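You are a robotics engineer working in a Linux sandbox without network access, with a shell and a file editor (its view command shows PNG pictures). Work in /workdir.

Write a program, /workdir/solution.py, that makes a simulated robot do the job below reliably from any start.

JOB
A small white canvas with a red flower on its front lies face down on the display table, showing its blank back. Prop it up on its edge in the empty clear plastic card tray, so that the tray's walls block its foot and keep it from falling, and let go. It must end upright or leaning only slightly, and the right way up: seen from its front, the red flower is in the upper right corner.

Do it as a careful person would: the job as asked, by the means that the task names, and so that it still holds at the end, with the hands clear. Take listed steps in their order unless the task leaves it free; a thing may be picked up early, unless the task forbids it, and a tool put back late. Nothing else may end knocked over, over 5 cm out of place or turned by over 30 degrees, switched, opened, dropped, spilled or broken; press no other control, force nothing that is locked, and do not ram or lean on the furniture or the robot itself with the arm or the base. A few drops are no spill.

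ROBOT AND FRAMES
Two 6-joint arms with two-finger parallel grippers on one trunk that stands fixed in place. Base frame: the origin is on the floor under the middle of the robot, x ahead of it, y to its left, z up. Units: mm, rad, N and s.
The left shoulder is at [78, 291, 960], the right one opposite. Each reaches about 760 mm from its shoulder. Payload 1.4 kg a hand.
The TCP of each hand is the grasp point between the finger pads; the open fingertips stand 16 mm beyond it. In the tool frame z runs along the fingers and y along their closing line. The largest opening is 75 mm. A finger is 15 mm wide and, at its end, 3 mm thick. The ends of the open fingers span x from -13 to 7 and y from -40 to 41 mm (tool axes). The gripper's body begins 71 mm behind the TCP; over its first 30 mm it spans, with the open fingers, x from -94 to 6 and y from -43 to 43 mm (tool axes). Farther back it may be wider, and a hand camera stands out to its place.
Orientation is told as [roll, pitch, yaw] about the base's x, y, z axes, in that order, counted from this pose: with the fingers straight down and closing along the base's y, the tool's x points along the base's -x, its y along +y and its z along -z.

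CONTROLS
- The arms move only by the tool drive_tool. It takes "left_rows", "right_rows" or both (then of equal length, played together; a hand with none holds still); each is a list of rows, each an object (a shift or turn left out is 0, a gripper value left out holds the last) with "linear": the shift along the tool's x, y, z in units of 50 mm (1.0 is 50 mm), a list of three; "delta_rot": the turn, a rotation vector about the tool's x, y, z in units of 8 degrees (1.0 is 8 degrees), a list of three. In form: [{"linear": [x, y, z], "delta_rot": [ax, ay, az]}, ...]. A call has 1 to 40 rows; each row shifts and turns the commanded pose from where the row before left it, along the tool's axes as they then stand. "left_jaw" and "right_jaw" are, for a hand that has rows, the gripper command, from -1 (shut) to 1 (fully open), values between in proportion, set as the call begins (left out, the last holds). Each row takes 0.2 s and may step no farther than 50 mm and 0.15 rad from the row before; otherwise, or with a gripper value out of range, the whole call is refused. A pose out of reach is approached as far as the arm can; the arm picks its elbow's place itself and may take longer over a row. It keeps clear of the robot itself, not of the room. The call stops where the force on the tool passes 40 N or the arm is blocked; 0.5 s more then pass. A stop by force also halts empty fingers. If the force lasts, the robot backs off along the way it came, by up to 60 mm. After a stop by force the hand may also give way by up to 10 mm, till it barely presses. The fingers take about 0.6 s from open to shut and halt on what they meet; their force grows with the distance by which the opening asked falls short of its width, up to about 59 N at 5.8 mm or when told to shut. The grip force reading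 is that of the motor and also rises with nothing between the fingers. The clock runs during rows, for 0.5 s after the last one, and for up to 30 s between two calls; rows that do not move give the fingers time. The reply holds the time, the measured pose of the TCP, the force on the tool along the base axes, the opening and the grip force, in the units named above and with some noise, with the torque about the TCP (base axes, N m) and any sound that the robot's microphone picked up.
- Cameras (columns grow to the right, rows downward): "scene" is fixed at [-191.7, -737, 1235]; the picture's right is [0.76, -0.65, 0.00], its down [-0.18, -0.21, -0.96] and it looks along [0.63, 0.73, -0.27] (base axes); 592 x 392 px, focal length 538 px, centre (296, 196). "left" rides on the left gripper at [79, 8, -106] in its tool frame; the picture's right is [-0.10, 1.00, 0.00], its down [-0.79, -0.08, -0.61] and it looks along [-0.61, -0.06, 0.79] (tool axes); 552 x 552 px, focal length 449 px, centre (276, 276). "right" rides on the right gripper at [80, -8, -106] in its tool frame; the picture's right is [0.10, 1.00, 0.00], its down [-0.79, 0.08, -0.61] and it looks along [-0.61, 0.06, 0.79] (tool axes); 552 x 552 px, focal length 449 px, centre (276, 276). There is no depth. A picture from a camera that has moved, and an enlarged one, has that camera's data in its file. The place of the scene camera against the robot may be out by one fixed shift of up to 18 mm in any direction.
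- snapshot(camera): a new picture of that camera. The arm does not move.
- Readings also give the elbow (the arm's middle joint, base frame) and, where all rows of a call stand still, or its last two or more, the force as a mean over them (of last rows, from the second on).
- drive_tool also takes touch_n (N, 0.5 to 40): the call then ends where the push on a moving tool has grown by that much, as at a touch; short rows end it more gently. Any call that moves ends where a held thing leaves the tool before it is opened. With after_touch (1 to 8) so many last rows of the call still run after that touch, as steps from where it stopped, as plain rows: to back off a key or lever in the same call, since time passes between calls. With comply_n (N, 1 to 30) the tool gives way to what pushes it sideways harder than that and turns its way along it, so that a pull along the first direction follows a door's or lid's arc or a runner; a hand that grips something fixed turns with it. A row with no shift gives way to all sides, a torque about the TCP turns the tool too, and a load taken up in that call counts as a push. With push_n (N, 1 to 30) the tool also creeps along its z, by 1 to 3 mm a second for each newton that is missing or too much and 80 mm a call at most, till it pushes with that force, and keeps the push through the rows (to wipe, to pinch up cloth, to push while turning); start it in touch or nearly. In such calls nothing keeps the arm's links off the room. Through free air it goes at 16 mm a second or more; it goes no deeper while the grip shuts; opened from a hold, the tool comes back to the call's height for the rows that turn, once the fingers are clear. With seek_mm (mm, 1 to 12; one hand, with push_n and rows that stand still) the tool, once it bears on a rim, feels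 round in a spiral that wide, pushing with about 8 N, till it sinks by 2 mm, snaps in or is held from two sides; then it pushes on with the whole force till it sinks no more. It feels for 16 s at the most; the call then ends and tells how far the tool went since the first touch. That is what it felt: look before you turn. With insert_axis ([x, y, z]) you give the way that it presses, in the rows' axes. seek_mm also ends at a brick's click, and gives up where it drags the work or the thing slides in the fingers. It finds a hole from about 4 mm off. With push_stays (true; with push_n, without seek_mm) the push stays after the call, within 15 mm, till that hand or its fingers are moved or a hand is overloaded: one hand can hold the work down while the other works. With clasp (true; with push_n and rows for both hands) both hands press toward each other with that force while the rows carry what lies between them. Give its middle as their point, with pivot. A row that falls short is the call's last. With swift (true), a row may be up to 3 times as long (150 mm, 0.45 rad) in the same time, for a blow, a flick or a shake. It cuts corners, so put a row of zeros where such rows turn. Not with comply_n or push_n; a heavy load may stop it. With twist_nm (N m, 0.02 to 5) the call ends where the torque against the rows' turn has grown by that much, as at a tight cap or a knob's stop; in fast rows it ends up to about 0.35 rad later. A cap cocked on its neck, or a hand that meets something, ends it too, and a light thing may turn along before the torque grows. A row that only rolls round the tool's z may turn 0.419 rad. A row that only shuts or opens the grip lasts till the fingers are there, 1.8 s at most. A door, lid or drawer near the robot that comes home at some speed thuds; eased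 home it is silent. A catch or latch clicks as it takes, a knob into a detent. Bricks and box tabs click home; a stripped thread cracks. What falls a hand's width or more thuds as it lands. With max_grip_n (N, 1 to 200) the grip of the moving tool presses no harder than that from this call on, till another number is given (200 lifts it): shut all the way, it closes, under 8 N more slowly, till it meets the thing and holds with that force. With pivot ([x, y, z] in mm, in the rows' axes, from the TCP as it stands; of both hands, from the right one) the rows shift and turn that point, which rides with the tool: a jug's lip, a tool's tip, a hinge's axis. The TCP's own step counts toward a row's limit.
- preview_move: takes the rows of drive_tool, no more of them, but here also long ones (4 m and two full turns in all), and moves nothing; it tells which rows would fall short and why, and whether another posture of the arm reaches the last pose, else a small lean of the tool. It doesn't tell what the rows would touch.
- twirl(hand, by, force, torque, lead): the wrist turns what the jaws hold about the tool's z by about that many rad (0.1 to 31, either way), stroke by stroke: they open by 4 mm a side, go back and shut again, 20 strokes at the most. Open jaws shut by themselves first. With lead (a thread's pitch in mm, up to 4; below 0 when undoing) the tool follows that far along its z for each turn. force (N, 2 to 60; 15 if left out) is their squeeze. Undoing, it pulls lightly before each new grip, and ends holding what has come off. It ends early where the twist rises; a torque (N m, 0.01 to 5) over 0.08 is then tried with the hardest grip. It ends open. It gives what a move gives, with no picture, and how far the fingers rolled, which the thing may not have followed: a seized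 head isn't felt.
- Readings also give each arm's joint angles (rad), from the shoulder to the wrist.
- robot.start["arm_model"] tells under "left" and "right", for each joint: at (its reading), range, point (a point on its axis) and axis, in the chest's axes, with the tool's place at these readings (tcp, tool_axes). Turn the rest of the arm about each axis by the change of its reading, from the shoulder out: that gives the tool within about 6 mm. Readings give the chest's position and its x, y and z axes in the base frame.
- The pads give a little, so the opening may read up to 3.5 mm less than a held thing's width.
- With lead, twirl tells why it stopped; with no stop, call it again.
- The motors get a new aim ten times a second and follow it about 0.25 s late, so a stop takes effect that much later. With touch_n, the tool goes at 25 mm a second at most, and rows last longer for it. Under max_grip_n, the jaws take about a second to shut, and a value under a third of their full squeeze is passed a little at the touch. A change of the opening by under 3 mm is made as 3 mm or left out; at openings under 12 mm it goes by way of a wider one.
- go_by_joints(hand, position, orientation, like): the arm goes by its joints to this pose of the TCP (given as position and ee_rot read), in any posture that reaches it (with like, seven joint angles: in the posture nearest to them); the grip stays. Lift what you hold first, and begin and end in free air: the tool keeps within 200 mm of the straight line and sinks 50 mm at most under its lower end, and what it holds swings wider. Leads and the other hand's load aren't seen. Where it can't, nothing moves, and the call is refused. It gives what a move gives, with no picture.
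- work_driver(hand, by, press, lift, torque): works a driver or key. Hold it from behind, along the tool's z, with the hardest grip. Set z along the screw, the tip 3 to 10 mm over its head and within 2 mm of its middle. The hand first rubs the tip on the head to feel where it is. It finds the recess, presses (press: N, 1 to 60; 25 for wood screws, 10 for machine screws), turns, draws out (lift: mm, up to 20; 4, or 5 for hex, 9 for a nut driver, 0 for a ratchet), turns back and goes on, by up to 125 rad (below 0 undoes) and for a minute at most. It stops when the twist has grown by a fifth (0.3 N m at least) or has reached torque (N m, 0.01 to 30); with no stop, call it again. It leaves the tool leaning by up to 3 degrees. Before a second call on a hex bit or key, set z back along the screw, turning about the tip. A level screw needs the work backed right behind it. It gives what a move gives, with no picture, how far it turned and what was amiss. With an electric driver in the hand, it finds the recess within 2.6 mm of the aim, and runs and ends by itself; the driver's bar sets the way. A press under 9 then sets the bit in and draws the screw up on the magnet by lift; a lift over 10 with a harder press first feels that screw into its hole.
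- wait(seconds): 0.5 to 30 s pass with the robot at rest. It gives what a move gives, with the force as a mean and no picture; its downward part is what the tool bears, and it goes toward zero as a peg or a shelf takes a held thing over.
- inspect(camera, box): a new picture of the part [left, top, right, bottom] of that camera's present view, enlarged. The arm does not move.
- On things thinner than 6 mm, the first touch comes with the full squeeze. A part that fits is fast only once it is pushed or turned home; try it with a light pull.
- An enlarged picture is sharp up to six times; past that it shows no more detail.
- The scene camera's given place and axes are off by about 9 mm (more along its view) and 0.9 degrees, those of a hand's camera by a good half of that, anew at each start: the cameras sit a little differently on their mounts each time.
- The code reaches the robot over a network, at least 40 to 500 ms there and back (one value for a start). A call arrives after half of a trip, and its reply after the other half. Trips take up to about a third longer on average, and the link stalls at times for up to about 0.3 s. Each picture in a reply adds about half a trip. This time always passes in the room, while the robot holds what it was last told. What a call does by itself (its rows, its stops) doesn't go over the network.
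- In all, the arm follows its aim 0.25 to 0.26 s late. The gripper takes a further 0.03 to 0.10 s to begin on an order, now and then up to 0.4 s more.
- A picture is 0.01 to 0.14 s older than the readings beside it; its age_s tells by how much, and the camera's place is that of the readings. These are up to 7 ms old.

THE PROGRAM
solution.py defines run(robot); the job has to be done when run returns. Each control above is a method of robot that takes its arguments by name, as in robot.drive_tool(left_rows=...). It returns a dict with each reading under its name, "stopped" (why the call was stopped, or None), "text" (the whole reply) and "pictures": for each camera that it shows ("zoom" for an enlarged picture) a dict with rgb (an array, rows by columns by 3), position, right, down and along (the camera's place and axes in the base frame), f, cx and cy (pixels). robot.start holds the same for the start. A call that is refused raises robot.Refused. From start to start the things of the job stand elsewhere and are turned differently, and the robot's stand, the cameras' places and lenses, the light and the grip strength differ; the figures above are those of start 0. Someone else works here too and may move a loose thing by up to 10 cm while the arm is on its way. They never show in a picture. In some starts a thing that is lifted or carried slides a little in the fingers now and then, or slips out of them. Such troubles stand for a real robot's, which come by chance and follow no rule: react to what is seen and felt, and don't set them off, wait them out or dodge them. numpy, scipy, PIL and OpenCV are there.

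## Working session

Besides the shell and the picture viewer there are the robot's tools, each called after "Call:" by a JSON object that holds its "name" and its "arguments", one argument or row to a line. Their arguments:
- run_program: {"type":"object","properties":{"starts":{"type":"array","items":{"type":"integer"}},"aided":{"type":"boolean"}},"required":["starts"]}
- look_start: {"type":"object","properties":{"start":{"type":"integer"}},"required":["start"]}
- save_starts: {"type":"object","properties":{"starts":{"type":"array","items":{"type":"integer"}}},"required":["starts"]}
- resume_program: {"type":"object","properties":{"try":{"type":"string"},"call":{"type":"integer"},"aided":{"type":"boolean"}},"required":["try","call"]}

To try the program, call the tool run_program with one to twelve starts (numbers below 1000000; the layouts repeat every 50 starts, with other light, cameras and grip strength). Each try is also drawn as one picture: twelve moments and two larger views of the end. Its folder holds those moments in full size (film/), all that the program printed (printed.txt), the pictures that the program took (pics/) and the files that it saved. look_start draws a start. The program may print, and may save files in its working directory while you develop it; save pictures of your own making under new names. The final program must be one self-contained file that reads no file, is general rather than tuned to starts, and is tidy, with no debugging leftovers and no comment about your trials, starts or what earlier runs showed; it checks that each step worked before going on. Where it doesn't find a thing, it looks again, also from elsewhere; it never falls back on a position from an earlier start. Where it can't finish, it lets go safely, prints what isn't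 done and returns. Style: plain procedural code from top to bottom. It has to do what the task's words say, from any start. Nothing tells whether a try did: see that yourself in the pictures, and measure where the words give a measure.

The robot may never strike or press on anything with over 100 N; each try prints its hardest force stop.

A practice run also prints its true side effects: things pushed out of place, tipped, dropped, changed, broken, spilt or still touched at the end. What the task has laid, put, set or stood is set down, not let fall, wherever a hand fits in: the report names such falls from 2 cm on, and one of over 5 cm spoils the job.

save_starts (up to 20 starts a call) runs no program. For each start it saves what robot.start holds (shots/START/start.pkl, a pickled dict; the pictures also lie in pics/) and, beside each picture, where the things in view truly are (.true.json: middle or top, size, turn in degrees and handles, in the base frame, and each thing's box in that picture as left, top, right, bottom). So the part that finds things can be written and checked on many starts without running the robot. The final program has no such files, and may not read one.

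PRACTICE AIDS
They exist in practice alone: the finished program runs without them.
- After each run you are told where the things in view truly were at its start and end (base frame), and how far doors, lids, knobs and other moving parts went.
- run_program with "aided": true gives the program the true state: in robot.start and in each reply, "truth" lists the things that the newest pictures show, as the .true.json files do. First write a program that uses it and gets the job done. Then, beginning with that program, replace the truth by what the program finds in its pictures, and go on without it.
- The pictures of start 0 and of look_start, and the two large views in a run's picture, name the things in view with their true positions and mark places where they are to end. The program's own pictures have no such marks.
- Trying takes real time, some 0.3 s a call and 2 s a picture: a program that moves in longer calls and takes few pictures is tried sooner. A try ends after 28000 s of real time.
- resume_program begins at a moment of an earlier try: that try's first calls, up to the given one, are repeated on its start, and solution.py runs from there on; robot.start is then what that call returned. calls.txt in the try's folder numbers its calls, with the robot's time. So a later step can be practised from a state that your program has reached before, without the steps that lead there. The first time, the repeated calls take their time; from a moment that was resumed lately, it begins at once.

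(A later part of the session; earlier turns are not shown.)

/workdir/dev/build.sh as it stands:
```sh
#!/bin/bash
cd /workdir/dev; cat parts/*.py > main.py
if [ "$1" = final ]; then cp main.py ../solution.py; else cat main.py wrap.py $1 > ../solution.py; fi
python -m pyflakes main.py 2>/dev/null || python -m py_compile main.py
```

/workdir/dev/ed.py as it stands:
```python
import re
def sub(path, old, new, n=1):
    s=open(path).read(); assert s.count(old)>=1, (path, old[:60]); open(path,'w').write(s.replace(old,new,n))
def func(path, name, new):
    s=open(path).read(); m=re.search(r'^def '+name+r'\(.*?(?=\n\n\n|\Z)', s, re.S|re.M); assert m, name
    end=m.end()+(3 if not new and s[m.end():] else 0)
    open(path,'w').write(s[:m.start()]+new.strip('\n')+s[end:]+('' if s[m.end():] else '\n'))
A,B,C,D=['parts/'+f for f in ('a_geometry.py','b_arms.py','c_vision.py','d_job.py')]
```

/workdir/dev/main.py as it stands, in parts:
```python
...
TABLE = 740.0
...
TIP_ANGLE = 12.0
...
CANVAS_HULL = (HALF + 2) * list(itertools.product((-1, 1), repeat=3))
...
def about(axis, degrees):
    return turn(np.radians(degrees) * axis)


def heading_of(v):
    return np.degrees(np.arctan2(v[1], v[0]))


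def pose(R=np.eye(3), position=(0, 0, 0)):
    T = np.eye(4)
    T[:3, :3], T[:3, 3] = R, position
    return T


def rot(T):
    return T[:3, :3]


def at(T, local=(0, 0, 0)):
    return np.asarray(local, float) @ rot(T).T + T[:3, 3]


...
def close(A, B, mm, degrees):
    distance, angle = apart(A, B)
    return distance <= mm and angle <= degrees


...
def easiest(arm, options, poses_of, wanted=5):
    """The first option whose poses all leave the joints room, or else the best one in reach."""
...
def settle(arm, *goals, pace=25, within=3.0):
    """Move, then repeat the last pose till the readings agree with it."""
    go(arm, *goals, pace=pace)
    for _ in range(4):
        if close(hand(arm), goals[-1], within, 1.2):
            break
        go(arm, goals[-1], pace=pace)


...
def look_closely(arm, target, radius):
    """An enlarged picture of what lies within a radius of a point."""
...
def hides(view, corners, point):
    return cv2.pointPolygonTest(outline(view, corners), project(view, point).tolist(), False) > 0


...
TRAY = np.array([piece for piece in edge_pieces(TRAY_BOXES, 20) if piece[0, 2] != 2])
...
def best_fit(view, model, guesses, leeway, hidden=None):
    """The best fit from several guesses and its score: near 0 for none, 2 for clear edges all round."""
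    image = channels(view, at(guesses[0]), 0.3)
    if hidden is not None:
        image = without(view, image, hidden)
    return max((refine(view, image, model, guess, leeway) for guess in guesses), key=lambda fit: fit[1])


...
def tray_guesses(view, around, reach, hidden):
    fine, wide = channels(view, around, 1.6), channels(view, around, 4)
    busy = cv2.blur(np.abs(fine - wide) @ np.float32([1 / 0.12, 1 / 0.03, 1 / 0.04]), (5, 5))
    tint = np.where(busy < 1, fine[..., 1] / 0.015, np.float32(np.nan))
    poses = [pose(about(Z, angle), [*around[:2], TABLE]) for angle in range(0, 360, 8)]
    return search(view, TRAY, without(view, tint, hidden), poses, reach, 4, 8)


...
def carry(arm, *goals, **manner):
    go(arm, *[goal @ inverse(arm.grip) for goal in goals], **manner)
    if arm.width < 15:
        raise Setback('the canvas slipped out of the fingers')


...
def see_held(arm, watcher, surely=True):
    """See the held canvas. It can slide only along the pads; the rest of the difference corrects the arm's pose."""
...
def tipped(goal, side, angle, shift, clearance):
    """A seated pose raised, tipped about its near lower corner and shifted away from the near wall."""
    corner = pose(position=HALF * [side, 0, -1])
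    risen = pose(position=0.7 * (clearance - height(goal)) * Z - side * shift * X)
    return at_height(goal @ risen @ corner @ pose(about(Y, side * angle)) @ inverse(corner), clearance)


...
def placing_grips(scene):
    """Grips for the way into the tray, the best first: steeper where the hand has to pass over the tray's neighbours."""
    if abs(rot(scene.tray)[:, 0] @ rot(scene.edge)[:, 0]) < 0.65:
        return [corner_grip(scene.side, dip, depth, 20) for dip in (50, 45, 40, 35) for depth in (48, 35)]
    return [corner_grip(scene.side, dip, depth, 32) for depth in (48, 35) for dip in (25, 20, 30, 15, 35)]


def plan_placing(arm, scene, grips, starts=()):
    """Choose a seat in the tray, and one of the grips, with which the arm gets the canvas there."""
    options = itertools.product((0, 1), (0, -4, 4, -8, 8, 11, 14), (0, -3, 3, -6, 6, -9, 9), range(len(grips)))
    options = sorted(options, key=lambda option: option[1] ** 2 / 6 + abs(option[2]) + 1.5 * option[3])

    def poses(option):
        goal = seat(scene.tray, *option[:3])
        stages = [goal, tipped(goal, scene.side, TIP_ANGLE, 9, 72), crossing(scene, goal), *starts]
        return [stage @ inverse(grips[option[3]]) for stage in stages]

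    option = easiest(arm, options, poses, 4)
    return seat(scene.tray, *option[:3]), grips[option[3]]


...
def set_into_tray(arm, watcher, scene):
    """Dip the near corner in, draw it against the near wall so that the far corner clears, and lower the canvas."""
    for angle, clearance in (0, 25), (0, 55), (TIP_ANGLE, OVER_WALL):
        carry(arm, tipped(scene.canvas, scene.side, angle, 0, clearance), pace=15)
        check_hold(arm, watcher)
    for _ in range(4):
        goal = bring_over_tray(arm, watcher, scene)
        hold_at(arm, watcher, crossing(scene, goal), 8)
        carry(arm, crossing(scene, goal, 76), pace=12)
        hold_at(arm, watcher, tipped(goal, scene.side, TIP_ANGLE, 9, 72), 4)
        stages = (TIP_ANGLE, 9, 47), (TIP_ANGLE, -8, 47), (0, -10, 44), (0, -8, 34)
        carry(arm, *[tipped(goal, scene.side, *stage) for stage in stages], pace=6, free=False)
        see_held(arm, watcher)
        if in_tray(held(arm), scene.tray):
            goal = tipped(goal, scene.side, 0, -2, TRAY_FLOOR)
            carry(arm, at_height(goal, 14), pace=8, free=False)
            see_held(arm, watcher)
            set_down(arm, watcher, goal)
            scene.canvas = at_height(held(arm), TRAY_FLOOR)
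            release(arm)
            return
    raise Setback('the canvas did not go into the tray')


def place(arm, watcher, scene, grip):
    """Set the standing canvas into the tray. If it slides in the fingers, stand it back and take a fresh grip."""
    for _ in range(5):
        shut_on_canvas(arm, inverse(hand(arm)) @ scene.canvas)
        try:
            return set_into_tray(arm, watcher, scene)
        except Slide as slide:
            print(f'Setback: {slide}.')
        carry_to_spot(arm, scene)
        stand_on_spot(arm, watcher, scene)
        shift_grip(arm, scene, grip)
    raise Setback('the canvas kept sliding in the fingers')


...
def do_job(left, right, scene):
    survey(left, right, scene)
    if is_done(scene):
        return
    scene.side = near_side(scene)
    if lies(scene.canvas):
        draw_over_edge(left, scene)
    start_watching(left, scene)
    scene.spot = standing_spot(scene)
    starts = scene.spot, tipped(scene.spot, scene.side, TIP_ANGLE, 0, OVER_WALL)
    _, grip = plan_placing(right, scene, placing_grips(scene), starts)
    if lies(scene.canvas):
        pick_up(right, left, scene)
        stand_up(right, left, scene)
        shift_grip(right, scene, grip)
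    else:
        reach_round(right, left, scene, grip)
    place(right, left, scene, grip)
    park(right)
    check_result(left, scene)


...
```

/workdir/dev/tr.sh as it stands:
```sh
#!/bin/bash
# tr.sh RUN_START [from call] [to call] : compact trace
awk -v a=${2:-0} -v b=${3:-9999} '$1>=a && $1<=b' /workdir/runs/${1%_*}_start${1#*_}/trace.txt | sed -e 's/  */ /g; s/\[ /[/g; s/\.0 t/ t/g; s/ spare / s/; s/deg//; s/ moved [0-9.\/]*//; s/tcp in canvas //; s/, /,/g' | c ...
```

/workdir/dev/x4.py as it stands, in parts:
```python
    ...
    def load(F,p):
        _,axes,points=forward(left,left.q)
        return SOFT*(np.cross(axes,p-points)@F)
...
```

```bash
cd /workdir/dev; ./tr.sh 039_133 0 60 | grep -E "FIT T|level|chose|SETB|> " | cut -c1-150; ./tr.sh 039_133 58 84 | cut -c1-150; cat plan.py
```

```text
 0 0.0 > do_job
 0 0.0 > survey
 3 5.1 level [649.7 -28.5 752.5 hx-0.8 upy- t0.0] tilt [0.5 -2.1 -0. ] offset [0. 0. 0.9]
 3 5.1 > find_tray
 3 5.1 FIT T [762.7 -122.5 737.6 hx1.2 upz+ t2.2] score 0.88 | C=[642,-19,752] y-180 t90 T=[751,-110,785] y1 t0
 4 5.1 FIT T [762.9 -122.7 736.5 hx0.9 upz+ t2.1] score 1.12 | C=[642,-19,752] y-180 t90 T=[751,-110,785] y1 t0
 5 12.1 > draw_over_edge
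 5 12.1 > look_from_near
 7 17.8 level [641.9 -27.1 752.5 hx0.4 upy- t0.0] tilt [4.9 1.9 0. ] offset [0. 0. -9.5]
 7 17.8 chose (12,25,-10)
 7 17.8 > pull
 8 25.3 jaw l 0 -> 0.0 C=[642,-19,752] y-180 t90
 15 39.9 jaw l 75 -> 74.5 C=[628,-17,752] y-179 t90
 15 39.9 > look_from_near
 17 42.6 level [626.7 -26.8 752.5 hx1.0 upy- t0.0] tilt [5. 1.8 0. ] offset [0. 0. -12.]
 17 42.6 chose (12,35,-20)
 17 42.6 > pull
 18 49.9 jaw l 0 -> 0.0 C=[628,-17,752] y-179 t90
 25 64.1 jaw l 75 -> 75.1 C=[625,-17,752] y-179 t90
 25 64.1 > look_from_near
 27 67.0 level [624.9 -26.0 752.5 hx1.0 upy- t0.0] tilt [5. 1.8 0. ] offset [0. 0. -12.1]
 27 67.0 chose (12,30,-10)
 27 67.0 > pull
 28 74.5 jaw l 0 -> 0.0 C=[625,-17,752] y-179 t90
 34 88.1 jaw l 75 -> 74.9 C=[617,-17,752] y-179 t90
 34 88.1 > look_from_near
 36 90.9 level [616.3 -26.3 752.5 hx0.6 upy- t0.0] tilt [5. 1.8 0. ] offset [0. 0. -12.]
 36 90.9 > start_watching
 39 97.5 level [621.9 -13.6 752.5 hx0.7 upy- t0.0] tilt [2.4 2.8 -0.1] offset [0. 0. -7.5]
 39 97.5 > find_tray
 39 97.5 FIT T [761.2 -110.2 740.1 hx5.6 upz+ t1.8] score 0.31 | C=[617,-17,752] y-179 t90 T=[751,-110,742] y1 tNone
 40 97.5 FIT T [756.6 -108.6 741.1 hx1.5 upz+ t0.6] score 0.97 | C=[617,-17,752] y-179 t90 T=[751,-110,742] y1 tNone
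 40 97.5 > plan_placing
 40 97.5 chose (0,0,0,0)
 40 97.5 > pick_up
 40 97.5 chose 10
 40 97.5 > take_bearings
 45 114.5 jaw r 60 -> 59.9 C=[617,-17,752] y-179 t90
 47 117.7 jaw r 37 -> 37.1 C=[617,-17,752] y-179 t90
 49 121.5 jaw r 0 -> 24.5 C=[617,-16,753] y-179 t90
 50 122.7 > stand_up
 52 129.3 > stand_on_spot
 54 132.5 > set_down
 56 135.5 > shift_grip
 57 138.5 jaw r 52 -> 51.5 C=[653,-10,801] y-180 t0
 59 142.7 jaw r 0 -> 24.5 C=[653,-10,801] y-180 t1
 60 143.8 > set_into_tray
 58 140.7 go r [650.5 -7.1 830. ] err [1.4 -1.4 1.4] 0.4 s17 w51.5 C=[653,-10,801] y-180 t0
 59 142.7 jaw r 0 -> 24.5 C=[653,-10,801] y-180 t1
 60 143.8 > set_into_tray
 61 146.1 go r [651.9 -8.5 856.4] err [-0.9 1. -1.5] 0.3 s17 w24.5 C=[657,-9,802] y-180 t1
 62 146.1 FIT C [660.2 -4.4 803.5 hx0.1 upz+ t0.8] score 1.92 | C=[657,-9,802] y-180 t1 T=[751,-110,785] y1 t0
 62 146.1 held h 1.9 [-8.7 -0.2 51.5] dip 25.4 corr [-0.7 0. 1. ] [-0.3 4.9 4.5]
 62 146.1 > carry_to_spot
 63 150.4 go r [645. -7.9 872.5] err [2.5 0.2 1.7] 0.6 s18 w23.9 C=[654,-11,801] y-179 t0
 63 150.4 > stand_on_spot
 64 151.8 go r [645. -7.9 864.5] err [1.6 1.7 8. ] 0.9 s18 w23.9 C=[655,-12,801] y-179 t0
 65 153.2 go r [645. -7.9 864.5] err [3. -0.5 7.9] 1.2 s18 w23.9 C=[655,-12,801] y-179 t0
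 66 154.5 go r [645. -7.9 864.5] err [1.4 2.1 7.6] 1.1 s18 w23.9 C=[655,-11,801] y-179 t0
 67 155.9 go r [645. -7.9 864.5] err [2.4 0.3 7.4] 1.1 s18 w23.9 C=[655,-11,801] y-179 t0
 68 157.2 go r [645. -7.9 864.5] err [2.6 0.6 8.1] 1.2 s18 w23.9 C=[655,-11,801] y-179 t0
 69 157.2 FIT C [658.9 -7.4 802.5 hx0.5 upz+ t0.3] score 1.85 | C=[655,-11,801] y-179 t0 T=[751,-110,785] y1 t0
 69 157.2 held h 1.2 [-10.8 -0.3 70.2] dip 24.8 corr [-1.3 0. 1. ] [-0.2 4.2 4.5]
 70 159.8 go r [643. -8. 883.2] err [-0.2 -0.2 -8.8] 0.4 s18 w23.9 C=[650,-13,802] y-179 t1
 71 161.3 go r [643. -8. 883.2] err [-1.1 -0.9 -7.5] 1.0 s18 w23.9 C=[648,-14,802] y-179 t1
 72 162.7 go r [643. -8. 883.2] err [-1.6 -1.1 -7.8] 1.0 s18 w23.9 C=[648,-14,803] y-179 t1
 73 164.0 go r [643. -8. 883.2] err [-2.6 -0.8 -6.4] 1.1 s18 w23.9 C=[647,-14,804] y-179 t1
 74 165.5 go r [643. -8. 883.2] err [-2.1 -0.7 -4.8] 0.9 s18 w23.9 C=[646,-12,806] y-179 t1
 75 165.5 FIT C [649.7 -7.5 807.0 hx0.9 upz+ t1.0] score 1.87 | C=[646,-12,806] y-179 t1 T=[751,-110,785] y1 t0
 75 165.5 held h 5 [-10.1 -0.3 71.2] dip 24.7 corr [-1.6 0. 1. ] [-0.3 5.6 4.5]
 76 168.0 go r [643.6 -8. 884.2] err [-2.4 -1.2 -5.3] 1.1 s18 w23.9 C=[646,-12,806] y-179 t1
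 77 169.3 go r [643.6 -8. 884.2] err [-1.2 -0.4 -2.9] 0.7 s18 w23.9 C=[648,-12,808] y-179 t1
 78 170.7 go r [643.6 -8. 884.2] err [-0.5 -0.3 -1.9] 0.3 s18 w23.9 C=[649,-11,810] y-179 t1
 79 170.7 FIT C [652.4 -7.6 811.2 hx0.7 upz+ t0.1] score 1.87 | C=[649,-11,810] y-179 t1 T=[751,-110,785] y1 t0
 79 170.7 held h 9.9 [-9.7 -0.3 71.1] dip 24.6 corr [-1.4 0. 1.2] [-0.3 5.9 4.5]
 79 170.7 > set_down
 80 173.6 go r [644.1 -8. 868.1] err [0.6 -1.1 3.7] 0.1 s19 w23.9 C=[651,-11,801] y-179 t1
 81 173.6 FIT C [654.7 -7.4 802.4 hx0.4 upz+ t0.1] score 1.83 | C=[651,-11,801] y-179 t1 T=[751,-110,785] y1 t0
 81 173.6 held h 1.2 [-9.8 -0.3 69.4] dip 24.8 corr [-1.3 0. 1. ] [-0.3 6.9 4.5]
 81 173.6 > shift_grip
 82 176.2 jaw r 52 -> 52.0 C=[652,-10,801] y-179 t0
 83 178.8 go r [648.7 -7.4 830. ] err [-0.1 1.2 3.7] 0.3 s18 w52.0 C=[652,-10,801] y-179 t0
 84 181.2 jaw r 0 -> 24.5 C=[652,-12,801] y-179 t1
from main import *; import pickle,time; from lays import LAY
import main
np.set_printoptions(precision=0,suppress=True,linewidth=200)
st=pickle.load(open('/workdir/shots/1/start.pkl','rb'))
arm=make_arm(SimpleNamespace(start=st),'right'); left=make_arm(SimpleNamespace(start=st),'left')
seen=set(); E=main.easiest; last=[None]
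def e2(a,o,p,w=5):
    r=E(a,o,p,w); last[0]=(r,min(solve(a,g)[1] for g in p(r))); return r
main.easiest=e2
for s,(c,t,yaw) in LAY.items():
    k=(tuple(t),yaw)
    if k in seen: continue
    seen.add(k)
    sc=SimpleNamespace(side=1,tray=pose(about(Z,yaw),t),edge=pose(position=[c[0]-42.5,0,TABLE]),canvas=at_rest(pose(about(Z,180),[c[0]+7,c[1]+12,800])))
    t0=time.time()
    try: w,g=plan_placing(arm,sc,placing_grips(sc),[sc.canvas,tipped(sc.canvas,1,12,0,115)]); H=w@inverse(g); up=Z-H[2,1]*rot(H)[:,1]; cl=moved(backed(H,60),40*up); o=f'{last[0][0]} sp{last[0][1]:.0f} r{solve(arm,cl)[1]:.0f},{solve(arm,moved(cl,35*Z-70*X))[1]:.0f} {time.time()-t0:.0f}s'
    except Setback: o=None
    print(s,o,end='; ')
```

```bash
cd /workdir/dev; ls ../runs | awk -F_ '{print $1}' | sort | uniq -c | tail -14 | tr '\n' ';'; cat > k1.py <<'E'
import sys,pickle,glob,re
from main import *
np.set_printoptions(precision=1,suppress=True,linewidth=220)
cases=[]
for d in sorted(sum([glob.glob(f'/workdir/runs/{r}_start*') for r in ('030','031','032','033','034','035','036','037','038','039')],[])):
    try: L=pickle.load(open(d+'/log.pkl','rb'))
    except Exception: continue
    fits=[e for e in L if e[0]=='fit']
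    t=open(d+'/trace.txt').read().split('\n')
    over=[int(l.split()[0]) for l in t if '> bring_over_tray' in l]; watch=[int(l.split()[0]) for l in t if '> start_watching' in l]
    done=[int(l.split()[0]) for l in t if '> release' in l or 'SETBACK' in l]
    if not over or not watch or 'T' not in fits[-1][6]: continue
    w=max(x for x in watch if x<over[0]); end=min([x for x in done if x>over[0]] or [9999])
    C=[e for e in fits if e[2]=='C' and over[0]<e[1]<=end and e[4][1]>1.5]
    C=[e for e in C if np.linalg.norm(np.array(e[6]['C']['centre'])[:2]-np.array(e[6]['T'].get('centre') or e[6]['T']['top'])[:2])<45]
    if len(C)<2: continue
    off=np.median([at(e[4][0])-np.array(e[6]['C']['centre']) for e in C],0)
    seen=set()
    for e in fits:
        if e[2]=='T' and w<e[1]<=end and e[3].f>600:
            T=e[6]['T']; true=np.array((T.get('centre') or T['top'])[:2]+[740.])+off
            cases.append((d.split('/')[-1],e[1],e[3],e[5],e[8],true,T['yaw'],e[4]))
pickle.dump(cases,open('/tmp/traycases.pkl','wb'))
print(len(cases))
E
python k1.py; cat > k2.py <<'E'
import sys,pickle
from main import *
np.set_printoptions(precision=1,suppress=True,linewidth=220)
cases=pickle.load(open('/tmp/traycases.pkl','rb'))
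for lee in ([30,30,3,1,1,30],[30,30,1.5,.6,.6,30],[30,30,.8,.5,.5,30],[30,30,.3,.3,.3,30]):
    E=[];S=[]
    for name,n,view,guesses,hidden,true,yaw,old in cases:
        guesses=[pose(about(Z,heading_of(rot(g)[:,0])),[*at(g)[:2],TABLE]) for g in guesses]
        T,s=best_fit(view,TRAY,guesses,lee,hidden)
        e=(at(T)-true)@about(Z,yaw); E.append([*e,(heading_of(rot(T)[:,0])-yaw+90)%180-90]); S.append(s)
    E=np.array(E);S=np.array(S); ok=np.abs(E[:,:2]).max(1)<30
    print(lee,'n ok',ok.sum(),'of',len(E),'mean',E[ok].mean(0),'std',E[ok].std(0),'max',np.abs(E[ok]).max(0),'score',np.quantile(S[ok],[0,.1,.5]).round(2),'bad',S[~ok].round(2))
E
time python k2.py
```

```text
      8 026;      8 027;      1 028;      1 029;     12 030;      1 031;      1 032;      6 033;      1 034;      2 035;      4 036;      4 037;     12 038;      2 039;62
[30, 30, 3, 1, 1, 30] n ok 62 of 62 mean [0.3 1.4 1.6 0.1] std [1.9 3.7 2.7 2.1] max [6.6 8.2 7.4 5.4] score [0.4 0.9 1.1] bad []
[30, 30, 1.5, 0.6, 0.6, 30] n ok 62 of 62 mean [0.5 0.7 1.3 0.1] std [1.9 3.5 2.5 2.1] max [4.9 7.3 7.2 5.5] score [0.4 0.8 1.1] bad []
[30, 30, 0.8, 0.5, 0.5, 30] n ok 62 of 62 mean [ 0.8 -0.4  0.8  0.1] std [2.3 3.6 2.3 2.1] max [4.1 9.6 6.4 5.6] score [0.4 0.8 1. ] bad []
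[30, 30, 0.3, 0.3, 0.3, 30] n ok 62 of 62 mean [ 1.  -1.1  0.5  0.2] std [2.6 4.1 2.3 2.1] max [ 5.7 10.5  5.8  5.7] score [0.4 0.8 1. ] bad []
real	1m35.698s
user	1m35.105s
sys	0m2.547s
```

```bash
cd /workdir/dev; python show.py 039_133 T40 T94 T95 T96 T134 T138
```

```text
(no output)
```

View /tmp/a.png

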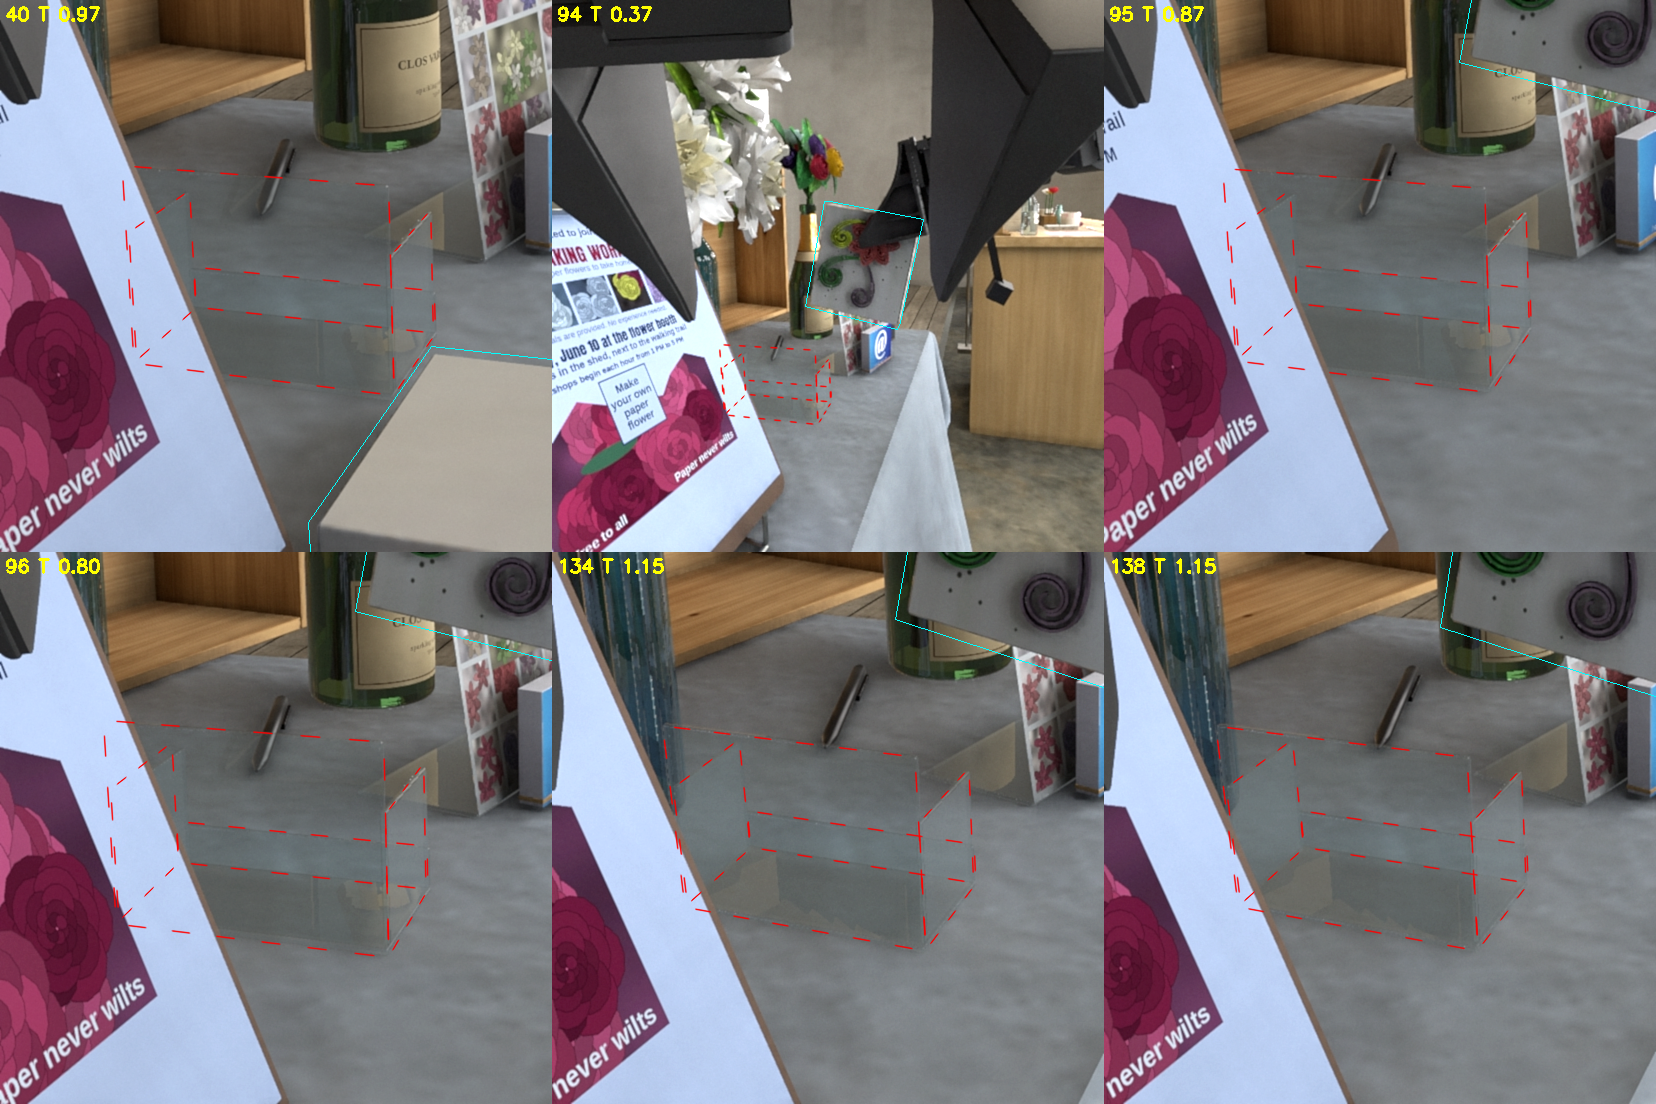

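```bash
cd /workdir/dev; cat > k3.py <<'E'
import sys,pickle
from main import *
np.set_printoptions(precision=1,suppress=True,linewidth=220)
L=pickle.load(open('/workdir/runs/039_start133/log.pkl','rb'))
for lee in ([30,30,3,1,1,30],[30,30,1.5,.6,.6,30],[30,30,.8,.5,.5,30]):
  for e in L:
    if e[0]=='fit' and e[2]=='T' and e[1] in (40,95,96,134):
        guesses=[pose(about(Z,heading_of(rot(g)[:,0])),[*at(g)[:2],TABLE]) for g in e[5]]
        T,s=best_fit(e[3],TRAY,guesses,lee,e[8]); print(lee,e[1],at(T),round(heading_of(rot(T)[:,0]),1),round(s,2), at(e[3].pose))
cases=pickle.load(open('/tmp/traycases.pkl','rb'))
for name,n,view,guesses,hidden,true,yaw,old in cases:
    e=(at(old[0])-true)@about(Z,yaw)
    print(name,n,e,round((heading_of(rot(old[0])[:,0])-yaw+90)%180-90,1),round(old[1],2),'hd',round(heading_of(true-at(view.pose))),end=' | ')
E
python k3.py; cat lays.py | head -20
```

```text
[30, 30, 3, 1, 1, 30] 40 [ 756.3 -108.3  741.3] 1.4 0.97 [519.3 390.1 995.8]
[30, 30, 3, 1, 1, 30] 95 [ 754.1 -107.8  740.6] 1.3 0.91 [519.3 390.1 995.8]
[30, 30, 3, 1, 1, 30] 96 [ 755.  -109.8  739.9] 1.4 0.91 [519.3 390.1 995.8]
[30, 30, 3, 1, 1, 30] 134 [ 752.1 -102.5  742.3] 1.3 1.14 [ 485.1  361.  1037.3]
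[30, 30, 1.5, 0.6, 0.6, 30] 40 [ 756.5 -109.1  741. ] 1.4 0.97 [519.3 390.1 995.8]
[30, 30, 1.5, 0.6, 0.6, 30] 95 [ 754.8 -109.7  740. ] 1.3 0.96 [519.3 390.1 995.8]
[30, 30, 1.5, 0.6, 0.6, 30] 96 [ 754.9 -109.6  740. ] 1.4 0.91 [519.3 390.1 995.8]
[30, 30, 1.5, 0.6, 0.6, 30] 134 [ 752.9 -103.7  741.6] 1.4 1.13 [ 485.1  361.  1037.3]
[30, 30, 0.8, 0.5, 0.5, 30] 40 [ 756.9 -110.1  740.5] 1.3 0.98 [519.3 390.1 995.8]
[30, 30, 0.8, 0.5, 0.5, 30] 95 [ 754.8 -109.6  740. ] 1.3 0.96 [519.3 390.1 995.8]
[30, 30, 0.8, 0.5, 0.5, 30] 96 [ 754.8 -109.6  740. ] 1.4 0.91 [519.3 390.1 995.8]
[30, 30, 0.8, 0.5, 0.5, 30] 134 [ 753.7 -105.1  740.8] 1.6 1.13 [ 485.1  361.  1037.3]
030_start62 33 [0.6 3.6 2.2] -0.7 1.2 hd -70 | 030_start62 59 [-0.8  3.5  1.9] -0.3 1.1 hd -70 | 030_start63 20 [-1.2 -3.6  4.8] 1.9 1.34 hd -69 | 030_start63 46 [ 1.2 -2.4  1.2] 1.6 1.36 hd -69 | 030_start64 32 [0.3 7.5 7.5] -0.3 1.06 hd -71 | 030_start64 59 [-1.3  6.3  3.8] -0.1 1.03 hd -71 | 030_start68 40 [1.2 3.  1.8] -0.1 1.14 hd -68 | 030_start68 67 [-0.1  2.5  1.8] -0.3 1.05 hd -68 | 030_start69 20 [-0.2 -1.1  4.1] -3.1 1.12 hd -72 | 030_start69 46 [ 1.1 -1.2  2.1] -3.4 1.14 hd -72 | 030_start70 30 [1.2 5.8 6.4] 2.1 1.12 hd -68 | 030_start70 56 [-0.8  3.1  2.1] 2.1 1.02 hd -68 | 030_start72 29 [ 1.5 -2.5  3.5] 3.1 1.05 hd -71 | 030_start72 55 [-1.7 -2.7 -0.2] 2.9 1.01 hd -71 | 030_start73 29 [-0.5 -4.7  6.5] -1.6 1.34 hd -71 | 030_start73 55 [ 1.2 -2.7  2.1] -2.0 1.3 hd -71 | 030_start74 30 [0.9 7.3 7.8] -0.5 1.22 hd -71 | 030_start74 57 [-1.9  3.3  2. ] -0.5 1.17 hd -71 | 030_start77 20 [1.9 5.8 6. ] 2.3 0.9 hd -69 | 030_start77 21 [1.9 5.  5.7] 2.3 0.94 hd -69 | 030_start77 47 [-0.9  3.8  2.1] 2.2 0.93 hd -69 | 037_start11 79 [10.2 13.   6.2] 1.9 0.47 hd -52 | 037_start11 80 [-1.8  6.3  3.4] 3.6 0.41 hd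 -52 | 037_start11 98 [1.3 1.8 0.8] 0.7 1.22 hd -52 | 037_start28 20 [7.6 5.6 3. ] 0.4 1.24 hd -52 | 037_start28 50 [6.7 5.  3.2] 0.1 1.25 hd -52 | 037_start65 29 [-1.9 -2.9  4.9] 2.1 1.3 hd -69 | 037_start65 59 [ 1.2 -1.8  1.1] 1.3 1.14 hd -69 | 038_start100 20 [ 1.2 -2.7  0.4] 0.7 1.11 hd -70 | 038_start100 50 [-0.5 -1.8 -1. ] 0.5 1.06 hd -70 | 038_start101 29 [0.9 7.5 3.8] 1.3 1.1 hd -69 | 038_start101 59 [-1.4  7.7  3.1] 0.9 1.03 hd -69 | 038_start102 20 [-0.2 -1.8  0.8] -0.3 1.18 hd -71 | 038_start102 51 [ 0.2 -0.6 -0.1] -0.6 1.21 hd -71 | 038_start103 201 [0.  0.9 1.6] -0.0 1.11 hd -69 | 038_start103 231 [ 0.3  3.1 -0.6] 1.3 1.02 hd -69 | 038_start104 31 [-4.9 -1.  -0.6] -1.5 1.05 hd -71 | 038_start104 61 [-3.7  2.3 -2.7] -1.7 1.08 hd -71 | 038_start106 56 [-0.5  9.1 -4.4] 0.7 0.76 hd -68 | 038_start106 57 [-0.6  9.6 -4.5] 0.7 0.78 hd -68 | 038_start106 134 [-1.2  8.7 -3.4] 0.3 0.72 hd -68 | 038_start106 135 [-1.3  8.7 -3.4] 0.3 0.74 hd -68 | 038_start107 29 [-1.5 -2.5  4.3] 0.6 1.04 hd -70 | 038_start107 59 [-0.7  1.4 -0.8] 0.6 1.1 hd -70 | 038_start108 117 [-2.  -0.7  7.5] -5.4 1.08 hd -72 | 038_start108 147 [ 2.1 -1.8  2. ] -5.4 1.09 hd -72 | 038_start109 29 [0.3 4.6 4.9] -0.8 1.07 hd -70 | 038_start109 59 [-1.4  5.   3.1] -0.9 1.08 hd -70 | 038_start125 47 [ 1.8 -0.9  0.8] -2.6 1.06 hd -62 | 038_start125 77 [ 1.2 -2.9 -1.1] -3.0 1.04 hd -62 | 038_start125 93 [ 1.8 -1.1 -0.8] -2.4 1.07 hd -63 | 038_start125 107 [-0.6  3.4  1. ] -2.9 1.12 hd -63 | 038_start125 120 [ 1.4  1.1 -0.1] -2.7 1.26 hd -64 | 038_start133 43 [ 1.5 -3.6 -3.2] 0.6 0.98 hd -65 | 038_start133 106 [ 1.6 -3.8 -1.3] 0.4 0.95 hd -65 | 038_start133 118 [ 2.8 -3.9 -1.4] 0.9 1.12 hd -65 | 038_start133 131 [ 3.3 -5.  -1.9] 1.0 1.12 hd -66 | 038_start133 142 [1.1 0.9 0.6] 0.4 1.03 hd -67 | 038_start134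 36 [-1.1  5.1  4.6] 3.9 1.32 hd -58 | 038_start134 79 [-1.8  3.6  1.8] 3.9 1.32 hd -58 | 039_start125 43 [1.1 0.2 2.8] -2.7 1.06 hd -62 | 039_start125 74 [ 0.6 -1.3  0. ] -2.6 1.1 hd -62 | import json,numpy as np
LAY={}
for s in range(50):
    T={}
    for c in ['scene','left','right']:
        for t in json.load(open(f'/workdir/shots/{s}/pics/000_{c}.true.json'))['things']: T[t['name']]=t
    t=T.get('right card tray') or T['right acrylic card tray']
    LAY[s]=(np.array(T['red flower canvas']['centre']),np.array((t.get('top') or t['centre'])[:2]+[740.]),t['yaw'])
```

```bash
cd /workdir/dev; cat > /tmp/e1.py <<'E'
import sys; sys.path.insert(0,'/workdir/dev')
from ed import *
func(D,'find_tray','''def flat(tray, z=TABLE):
    return pose(about(Z, heading_of(rot(tray)[:, 0])), [*at(tray)[:2], z])


def find_tray(arm, view, around, reach, canvas, known, within):
    """The tray's pose, if it shows clearly, or at least shows near where it is known to be."""
    leeway, hidden = [30, 30, 2, 0.8, 0.8, 30], at(canvas, CANVAS_HULL)
    guesses = tray_guesses(view, around, reach, hidden) + ([] if known is None else [flat(known)])
    rough, _ = best_fit(view, TRAY, guesses, leeway, hidden)
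    tray, score = best_fit(look_closely(arm, at(rough) + 35 * Z, 125), TRAY, [flat(rough)] + guesses, leeway, hidden)
    if score < 0.9 or hides(view, hidden, at(tray) + 45 * Z):
        if known is None:
            return None
        guesses = [guess for guess in [flat(tray)] + guesses if close(guess, known, within, 12)]
        tray, score = best_fit(look_closely(arm, at(known) + 35 * Z, 125), TRAY, guesses, leeway, hidden)
        if score < 0.5 or not close(tray, known, within, 12):
            return None
    return flat(tray, at(tray)[2])
''')
sub(D,"def plan_placing(arm, scene, grips, starts=()):","def plan_placing(arm, scene, grips, starts=(), wanted=3):")
sub(D,"option = easiest(arm, options, poses, 4)","option = easiest(arm, options, poses, wanted)")
sub(D,"placing_grips(scene), starts)","placing_grips(scene), starts, 7)")
E
python /tmp/e1.py; ./build.sh; sed -i 's/tipped(sc.canvas,1,12,0,115)\])/tipped(sc.canvas,1,12,0,115)],int(sys.argv[1]))/; s/^import main/import main,sys/' plan.py; (python plan.py 4 > /tmp/p4.txt & python plan.py 7 > /tmp/p7.txt; wait); cat /tmp/p4.txt; echo; echo; cat /tmp/p7.txt
```

```text
0 (1, 0, 0, 0) sp13 r27,22 0s; 1 (1, 0, 0, 0) sp13 r27,22 0s; 2 (0, 0, 0, 1) sp5 r18,24 0s; 3 (0, 0, 0, 0) sp21 r21,15 0s; 4 (0, 0, 0, 0) sp7 r8,17 0s; 5 (1, 4, -9, 7) sp6 r5,18 5s; 6 (0, 0, 0, 1) sp5 r30,24 0s; 7 (0, 0, 0, 0) sp19 r18,23 0s; 8 (0, 0, 0, 0) sp20 r28,23 0s; 9 (1, 0, 0, 0) sp12 r30,23 0s; 10 (0, 0, 0, 0) sp25 r26,22 0s; 11 (1, 11, -9, 6) sp5 r6,19 8s; 12 (1, 0, 0, 0) sp12 r30,24 0s; 13 (0, 0, 0, 0) sp20 r28,23 0s; 14 (1, 0, 0, 0) sp12 r28,22 0s; 15 (0, 0, 0, 0) sp20 r30,26 0s; 16 (0, 0, 0, 1) sp5 r30,23 0s; 17 (1, 0, 0, 0) sp25 r28,23 0s; 18 (1, 0, 0, 0) sp13 r28,26 0s; 19 (0, 0, 0, 0) sp20 r25,20 0s; 20 (1, 0, 0, 0) sp20 r28,23 0s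; 21 (0, 0, 0, 0) sp19 r21,26 0s; 22 (1, 0, 0, 0) sp20 r22,17 0s; 23 (0, 0, 0, 0) sp20 r25,21 0s; 24 (1, 0, 0, 0) sp20 r29,24 0s; 25 (1, -4, 0, 6) sp4 r17,26 2s; 26 (0, 0, 0, 0) sp20 r28,28 0s; 27 (1, 0, 0, 0) sp20 r25,19 0s; 28 (1, 8, -9, 2) sp5 r5,18 5s; 29 (0, 0, 0, 0) sp12 r28,26 0s; 30 (1, 0, 0, 0) sp13 r28,23 0s; 31 (1, 0, 0, 0) sp12 r26,27 0s; 32 (0, 0, 0, 0) sp25 r29,24 0s; 33 (1, 0, 0, 0) sp8 r19,27 0s; 34 (1, 0, 0, 1) sp6 r18,27 0s; 35 (1, 0, 0, 0) sp10 r18,26 0s; 36 (1, 0, 0, 0) sp19 r26,27 0s; 37 (1, 0, 0, 0) sp15 r23,30 0s; 

0 (1, 0, 0, 0) sp13 r27,22 0s; 1 (1, 0, 0, 0) sp13 r27,22 0s; 2 (0, 0, 0, 3) sp8 r20,25 0s; 3 (0, 0, 0, 0) sp21 r21,15 0s; 4 (0, 0, 0, 1) sp10 r12,19 0s; 5 (1, 4, -9, 7) sp6 r5,18 9s; 6 (0, 0, 0, 3) sp8 r29,22 0s; 7 (0, 0, 0, 0) sp19 r18,23 0s; 8 (0, 0, 0, 0) sp20 r28,23 0s; 9 (1, 0, 0, 0) sp12 r30,23 0s; 10 (0, 0, 0, 0) sp25 r26,22 0s; 11 (1, 14, -9, 2) sp8 r9,20 8s; 12 (1, 0, 0, 0) sp12 r30,24 0s; 13 (0, 0, 0, 0) sp20 r28,23 0s; 14 (1, 0, 0, 0) sp12 r28,22 0s; 15 (0, 0, 0, 0) sp20 r30,26 0s; 16 (0, 0, 0, 3) sp8 r28,21 0s; 17 (1, 0, 0, 0) sp25 r28,23 0s; 18 (1, 0, 0, 0) sp13 r28,26 0s; 19 (0, 0, 0, 0) sp20 r25,20 0s; 20 (1, 0, 0, 0) sp20 r28,23 0s; 21 (0, 0, 0, 0) sp19 r21,26 0s; 22 (1, 0, 0, 0) sp20 r22,17 0s; 23 (0, 0, 0, 0) sp20 r25,21 0s; 24 (1, 0, 0, 0) sp20 r29,24 0s; 25 (1, -4, 0, 8) sp8 r20,28 3s; 26 (0, 0, 0, 0) sp20 r28,28 0s; 27 (1, 0, 0, 0) sp20 r25,19 0s; 28 (1, 8, -9, 4) sp8 r8,20 6s; 29 (0, 0, 0, 0) sp12 r28,26 0s; 30 (1, 0, 0, 0) sp13 r28,23 0s; 31 (1, 0, 0, 0) sp12 r26,27 0s; 32 (0, 0, 0, 0) sp25 r29,24 0s; 33 (1, 0, 0, 0) sp8 r19,27 0s; 34 (1, -4, 0, 1) sp8 r19,28 0s; 35 (1, 0, 0, 0) sp10 r18,26 0s; 36 (1, 0, 0, 0) sp19 r26,27 0s; 37 (1, 0, 0, 0) sp15 r23,30 0s; 
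```

```bash
cd /workdir/dev; cat > /tmp/e1.py <<'E'
import sys; sys.path.insert(0,'/workdir/dev')
from ed import *
sub(D,"""    for _ in range(4):
        goal = bring_over_tray""","""    for _ in range(5):
        goal = bring_over_tray""")
sub(D,"""        stages = (TIP_ANGLE, 9, 47), (TIP_ANGLE, -8, 47), (0, -10, 44), (0, -8, 34)
        carry(arm, *[tipped(goal, scene.side, *stage) for stage in stages], pace=6, free=False)
        see_held(arm, watcher)
""","""        dipping, drawing, righting = [(TIP_ANGLE, 9, 45)], [(TIP_ANGLE, 6, 44), (TIP_ANGLE, -8, 44)], [(0, -10, 42), (0, -8, 34)]
        for stages in dipping, drawing, righting:
            carry(arm, *[tipped(goal, scene.side, *stage) for stage in stages], pace=6, free=False)
            see_held(arm, watcher)
""")
E
python /tmp/e1.py; ./tr.sh 038_103 0 110 | grep -vE "FIT|go l|jaw" | cut -c1-120 | head -90
```

```text
 0 0.0 > do_job
 0 0.0 > survey
 2 5.4 go r [471.4 -126.6 998.8] err [-1.1 -1.1 -2. ] 0.3 s11 w75.0 C=[592,-19,752] y180 t90
 3 5.4 level [595.5 -17.0 752.5 hx0.5 upy- t0.0] tilt [0.8 -0. -0. ] offset [0. 0. -0.4]
 3 5.4 EDGE [552.5 -16.6 740.0 hx0.5 upz+ t0.0] inset 43.0
 3 5.4 > find_tray
 4 5.4 flower None
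 5 12.0 go r [380. -350. 1000.] err [0.2 -1. 2.8] 0.2 s28 w75.0 C=[592,-19,752] y180 t90
 5 12.0 > draw_over_edge
 5 12.0 > look_from_near
 7 17.6 level [597.2 -11.4 752.5 hx1.2 upy- t0.0] tilt [-0.6 -2.7 -0. ] offset [0. 0. 5.2]
 7 17.6 EDGE [553.9 -11.8 740.0 hx1.0 upz+ t0.0] inset 43.2
 7 17.6 chose (12,35,-10)
 7 17.6 > pull
 14 37.4 > look_from_near
 16 40.0 level [658.9 -33.0 752.5 hx3.7 upy- t0.0] tilt [-1. -2.6 0. ] offset [0. 0. 3.9]
 18 43.2 level [659.4 -33.4 752.5 hx3.6 upy- t0.0] tilt [-0.7 -2.7 0. ] offset [0. -0. 4.3]
 18 43.2 EDGE [554.3 -35.2 740.0 hx1.5 upz+ t0.0] inset 105.1
 18 43.2 > drag
 18 43.2 chose ((30,10),45,-15)
 25 69.5 > look_from_near
 27 73.3 level [658.4 -36.1 752.5 hx3.0 upy- t0.0] tilt [-0.6 -2.5 0. ] offset [0. 0. 4.1]
 27 73.3 EDGE [553.4 -38.8 740.0 hx1.0 upz+ t0.0] inset 105.0
 27 73.3 > drag
 27 73.3 chose ((30,10),45,-15)
 34 99.0 > look_from_near
 36 102.8 level [655.4 -35.3 752.5 hx3.2 upy- t0.0] tilt [-0.8 -2.6 0. ] offset [0. 0. 4.4]
 36 102.8 EDGE [552.9 -37.1 740.0 hx1.0 upz+ t0.0] inset 102.5
 36 102.8 > drag
 36 102.8 chose ((30,10),45,-15)
 43 128.3 > look_from_near
 45 132.1 level [652.4 -34.1 752.5 hx3.4 upy- t0.0] tilt [-0.7 -2.7 0. ] offset [0. 0. 4.3]
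 45 132.1 EDGE [552.9 -35.9 740.0 hx1.5 upz+ t0.0] inset 99.5
 45 132.1 > drag
 45 132.1 chose ((30,10),45,-15)
 52 157.9 > look_from_near
 54 161.7 level [651.9 -35.0 752.5 hx3.3 upy- t0.0] tilt [-0.8 -2.6 0. ] offset [0. 0. 3.9]
 54 161.7 EDGE [552.9 -37.6 740.0 hx1.0 upz+ t0.0] inset 99.0
 54 161.7 > drag
 54 161.7 chose ((30,10),45,-15)
 61 186.9 > look_from_near
 63 190.7 level [650.0 -34.8 752.5 hx3.4 upy- t0.0] tilt [-0.7 -2.6 0. ] offset [0. -0. 4.3]
 63 190.7 EDGE [553.4 -36.5 740.0 hx1.0 upz+ t0.0] inset 96.6
 63 190.7 > drag
 63 190.7 chose ((30,10),45,-15)
 70 215.6 > look_from_near
 72 219.5 level [649.5 -35.0 752.5 hx3.3 upy- t0.0] tilt [-0.7 -2.6 0. ] offset [0. -0. 4.5]
 72 219.5 EDGE [552.9 -36.7 740.0 hx1.0 upz+ t0.0] inset 96.6
 72 219.5 > drag
 72 219.5 chose ((30,10),45,-15)
 79 245.2 > look_from_near
 81 249.0 level [650.0 -34.9 752.5 hx3.4 upy- t0.0] tilt [-0.7 -2.5 0. ] offset [0. 0. 3.7]
 81 249.0 EDGE [553.9 -36.6 740.0 hx1.0 upz+ t0.0] inset 96.1
 81 249.0 > drag
 81 249.0 chose ((30,10),45,-15)
 88 274.7 > look_from_near
 90 278.5 level [648.8 -36.0 752.5 hx3.4 upy- t0.0] tilt [-0.8 -2.5 0. ] offset [0. -0. 4.2]
 90 278.5 EDGE [552.9 -37.7 740.0 hx1.0 upz+ t0.0] inset 95.8
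 90 278.5 > drag
 90 278.5 chose ((30,10),45,-15)
 97 304.1 > look_from_near
 99 307.9 level [648.7 -36.0 752.5 hx3.3 upy- t0.0] tilt [-0.6 -2.5 0. ] offset [0. 0. 3.9]
 99 307.9 EDGE [553.4 -37.6 740.0 hx1.0 upz+ t0.0] inset 95.3
 99 307.9 > drag
 99 307.9 chose ((30,10),45,-15)
106 333.9 > look_from_near
108 337.6 level [644.7 -34.7 752.5 hx4.0 upy- t0.0] tilt [-0.8 -2.6 0. ] offset [0. 0. 4.1]
108 337.6 EDGE [553.4 -36.3 740.0 hx1.0 upz+ t0.0] inset 91.3
108 337.6 chose (24,25,-20)
108 337.6 > pull
```

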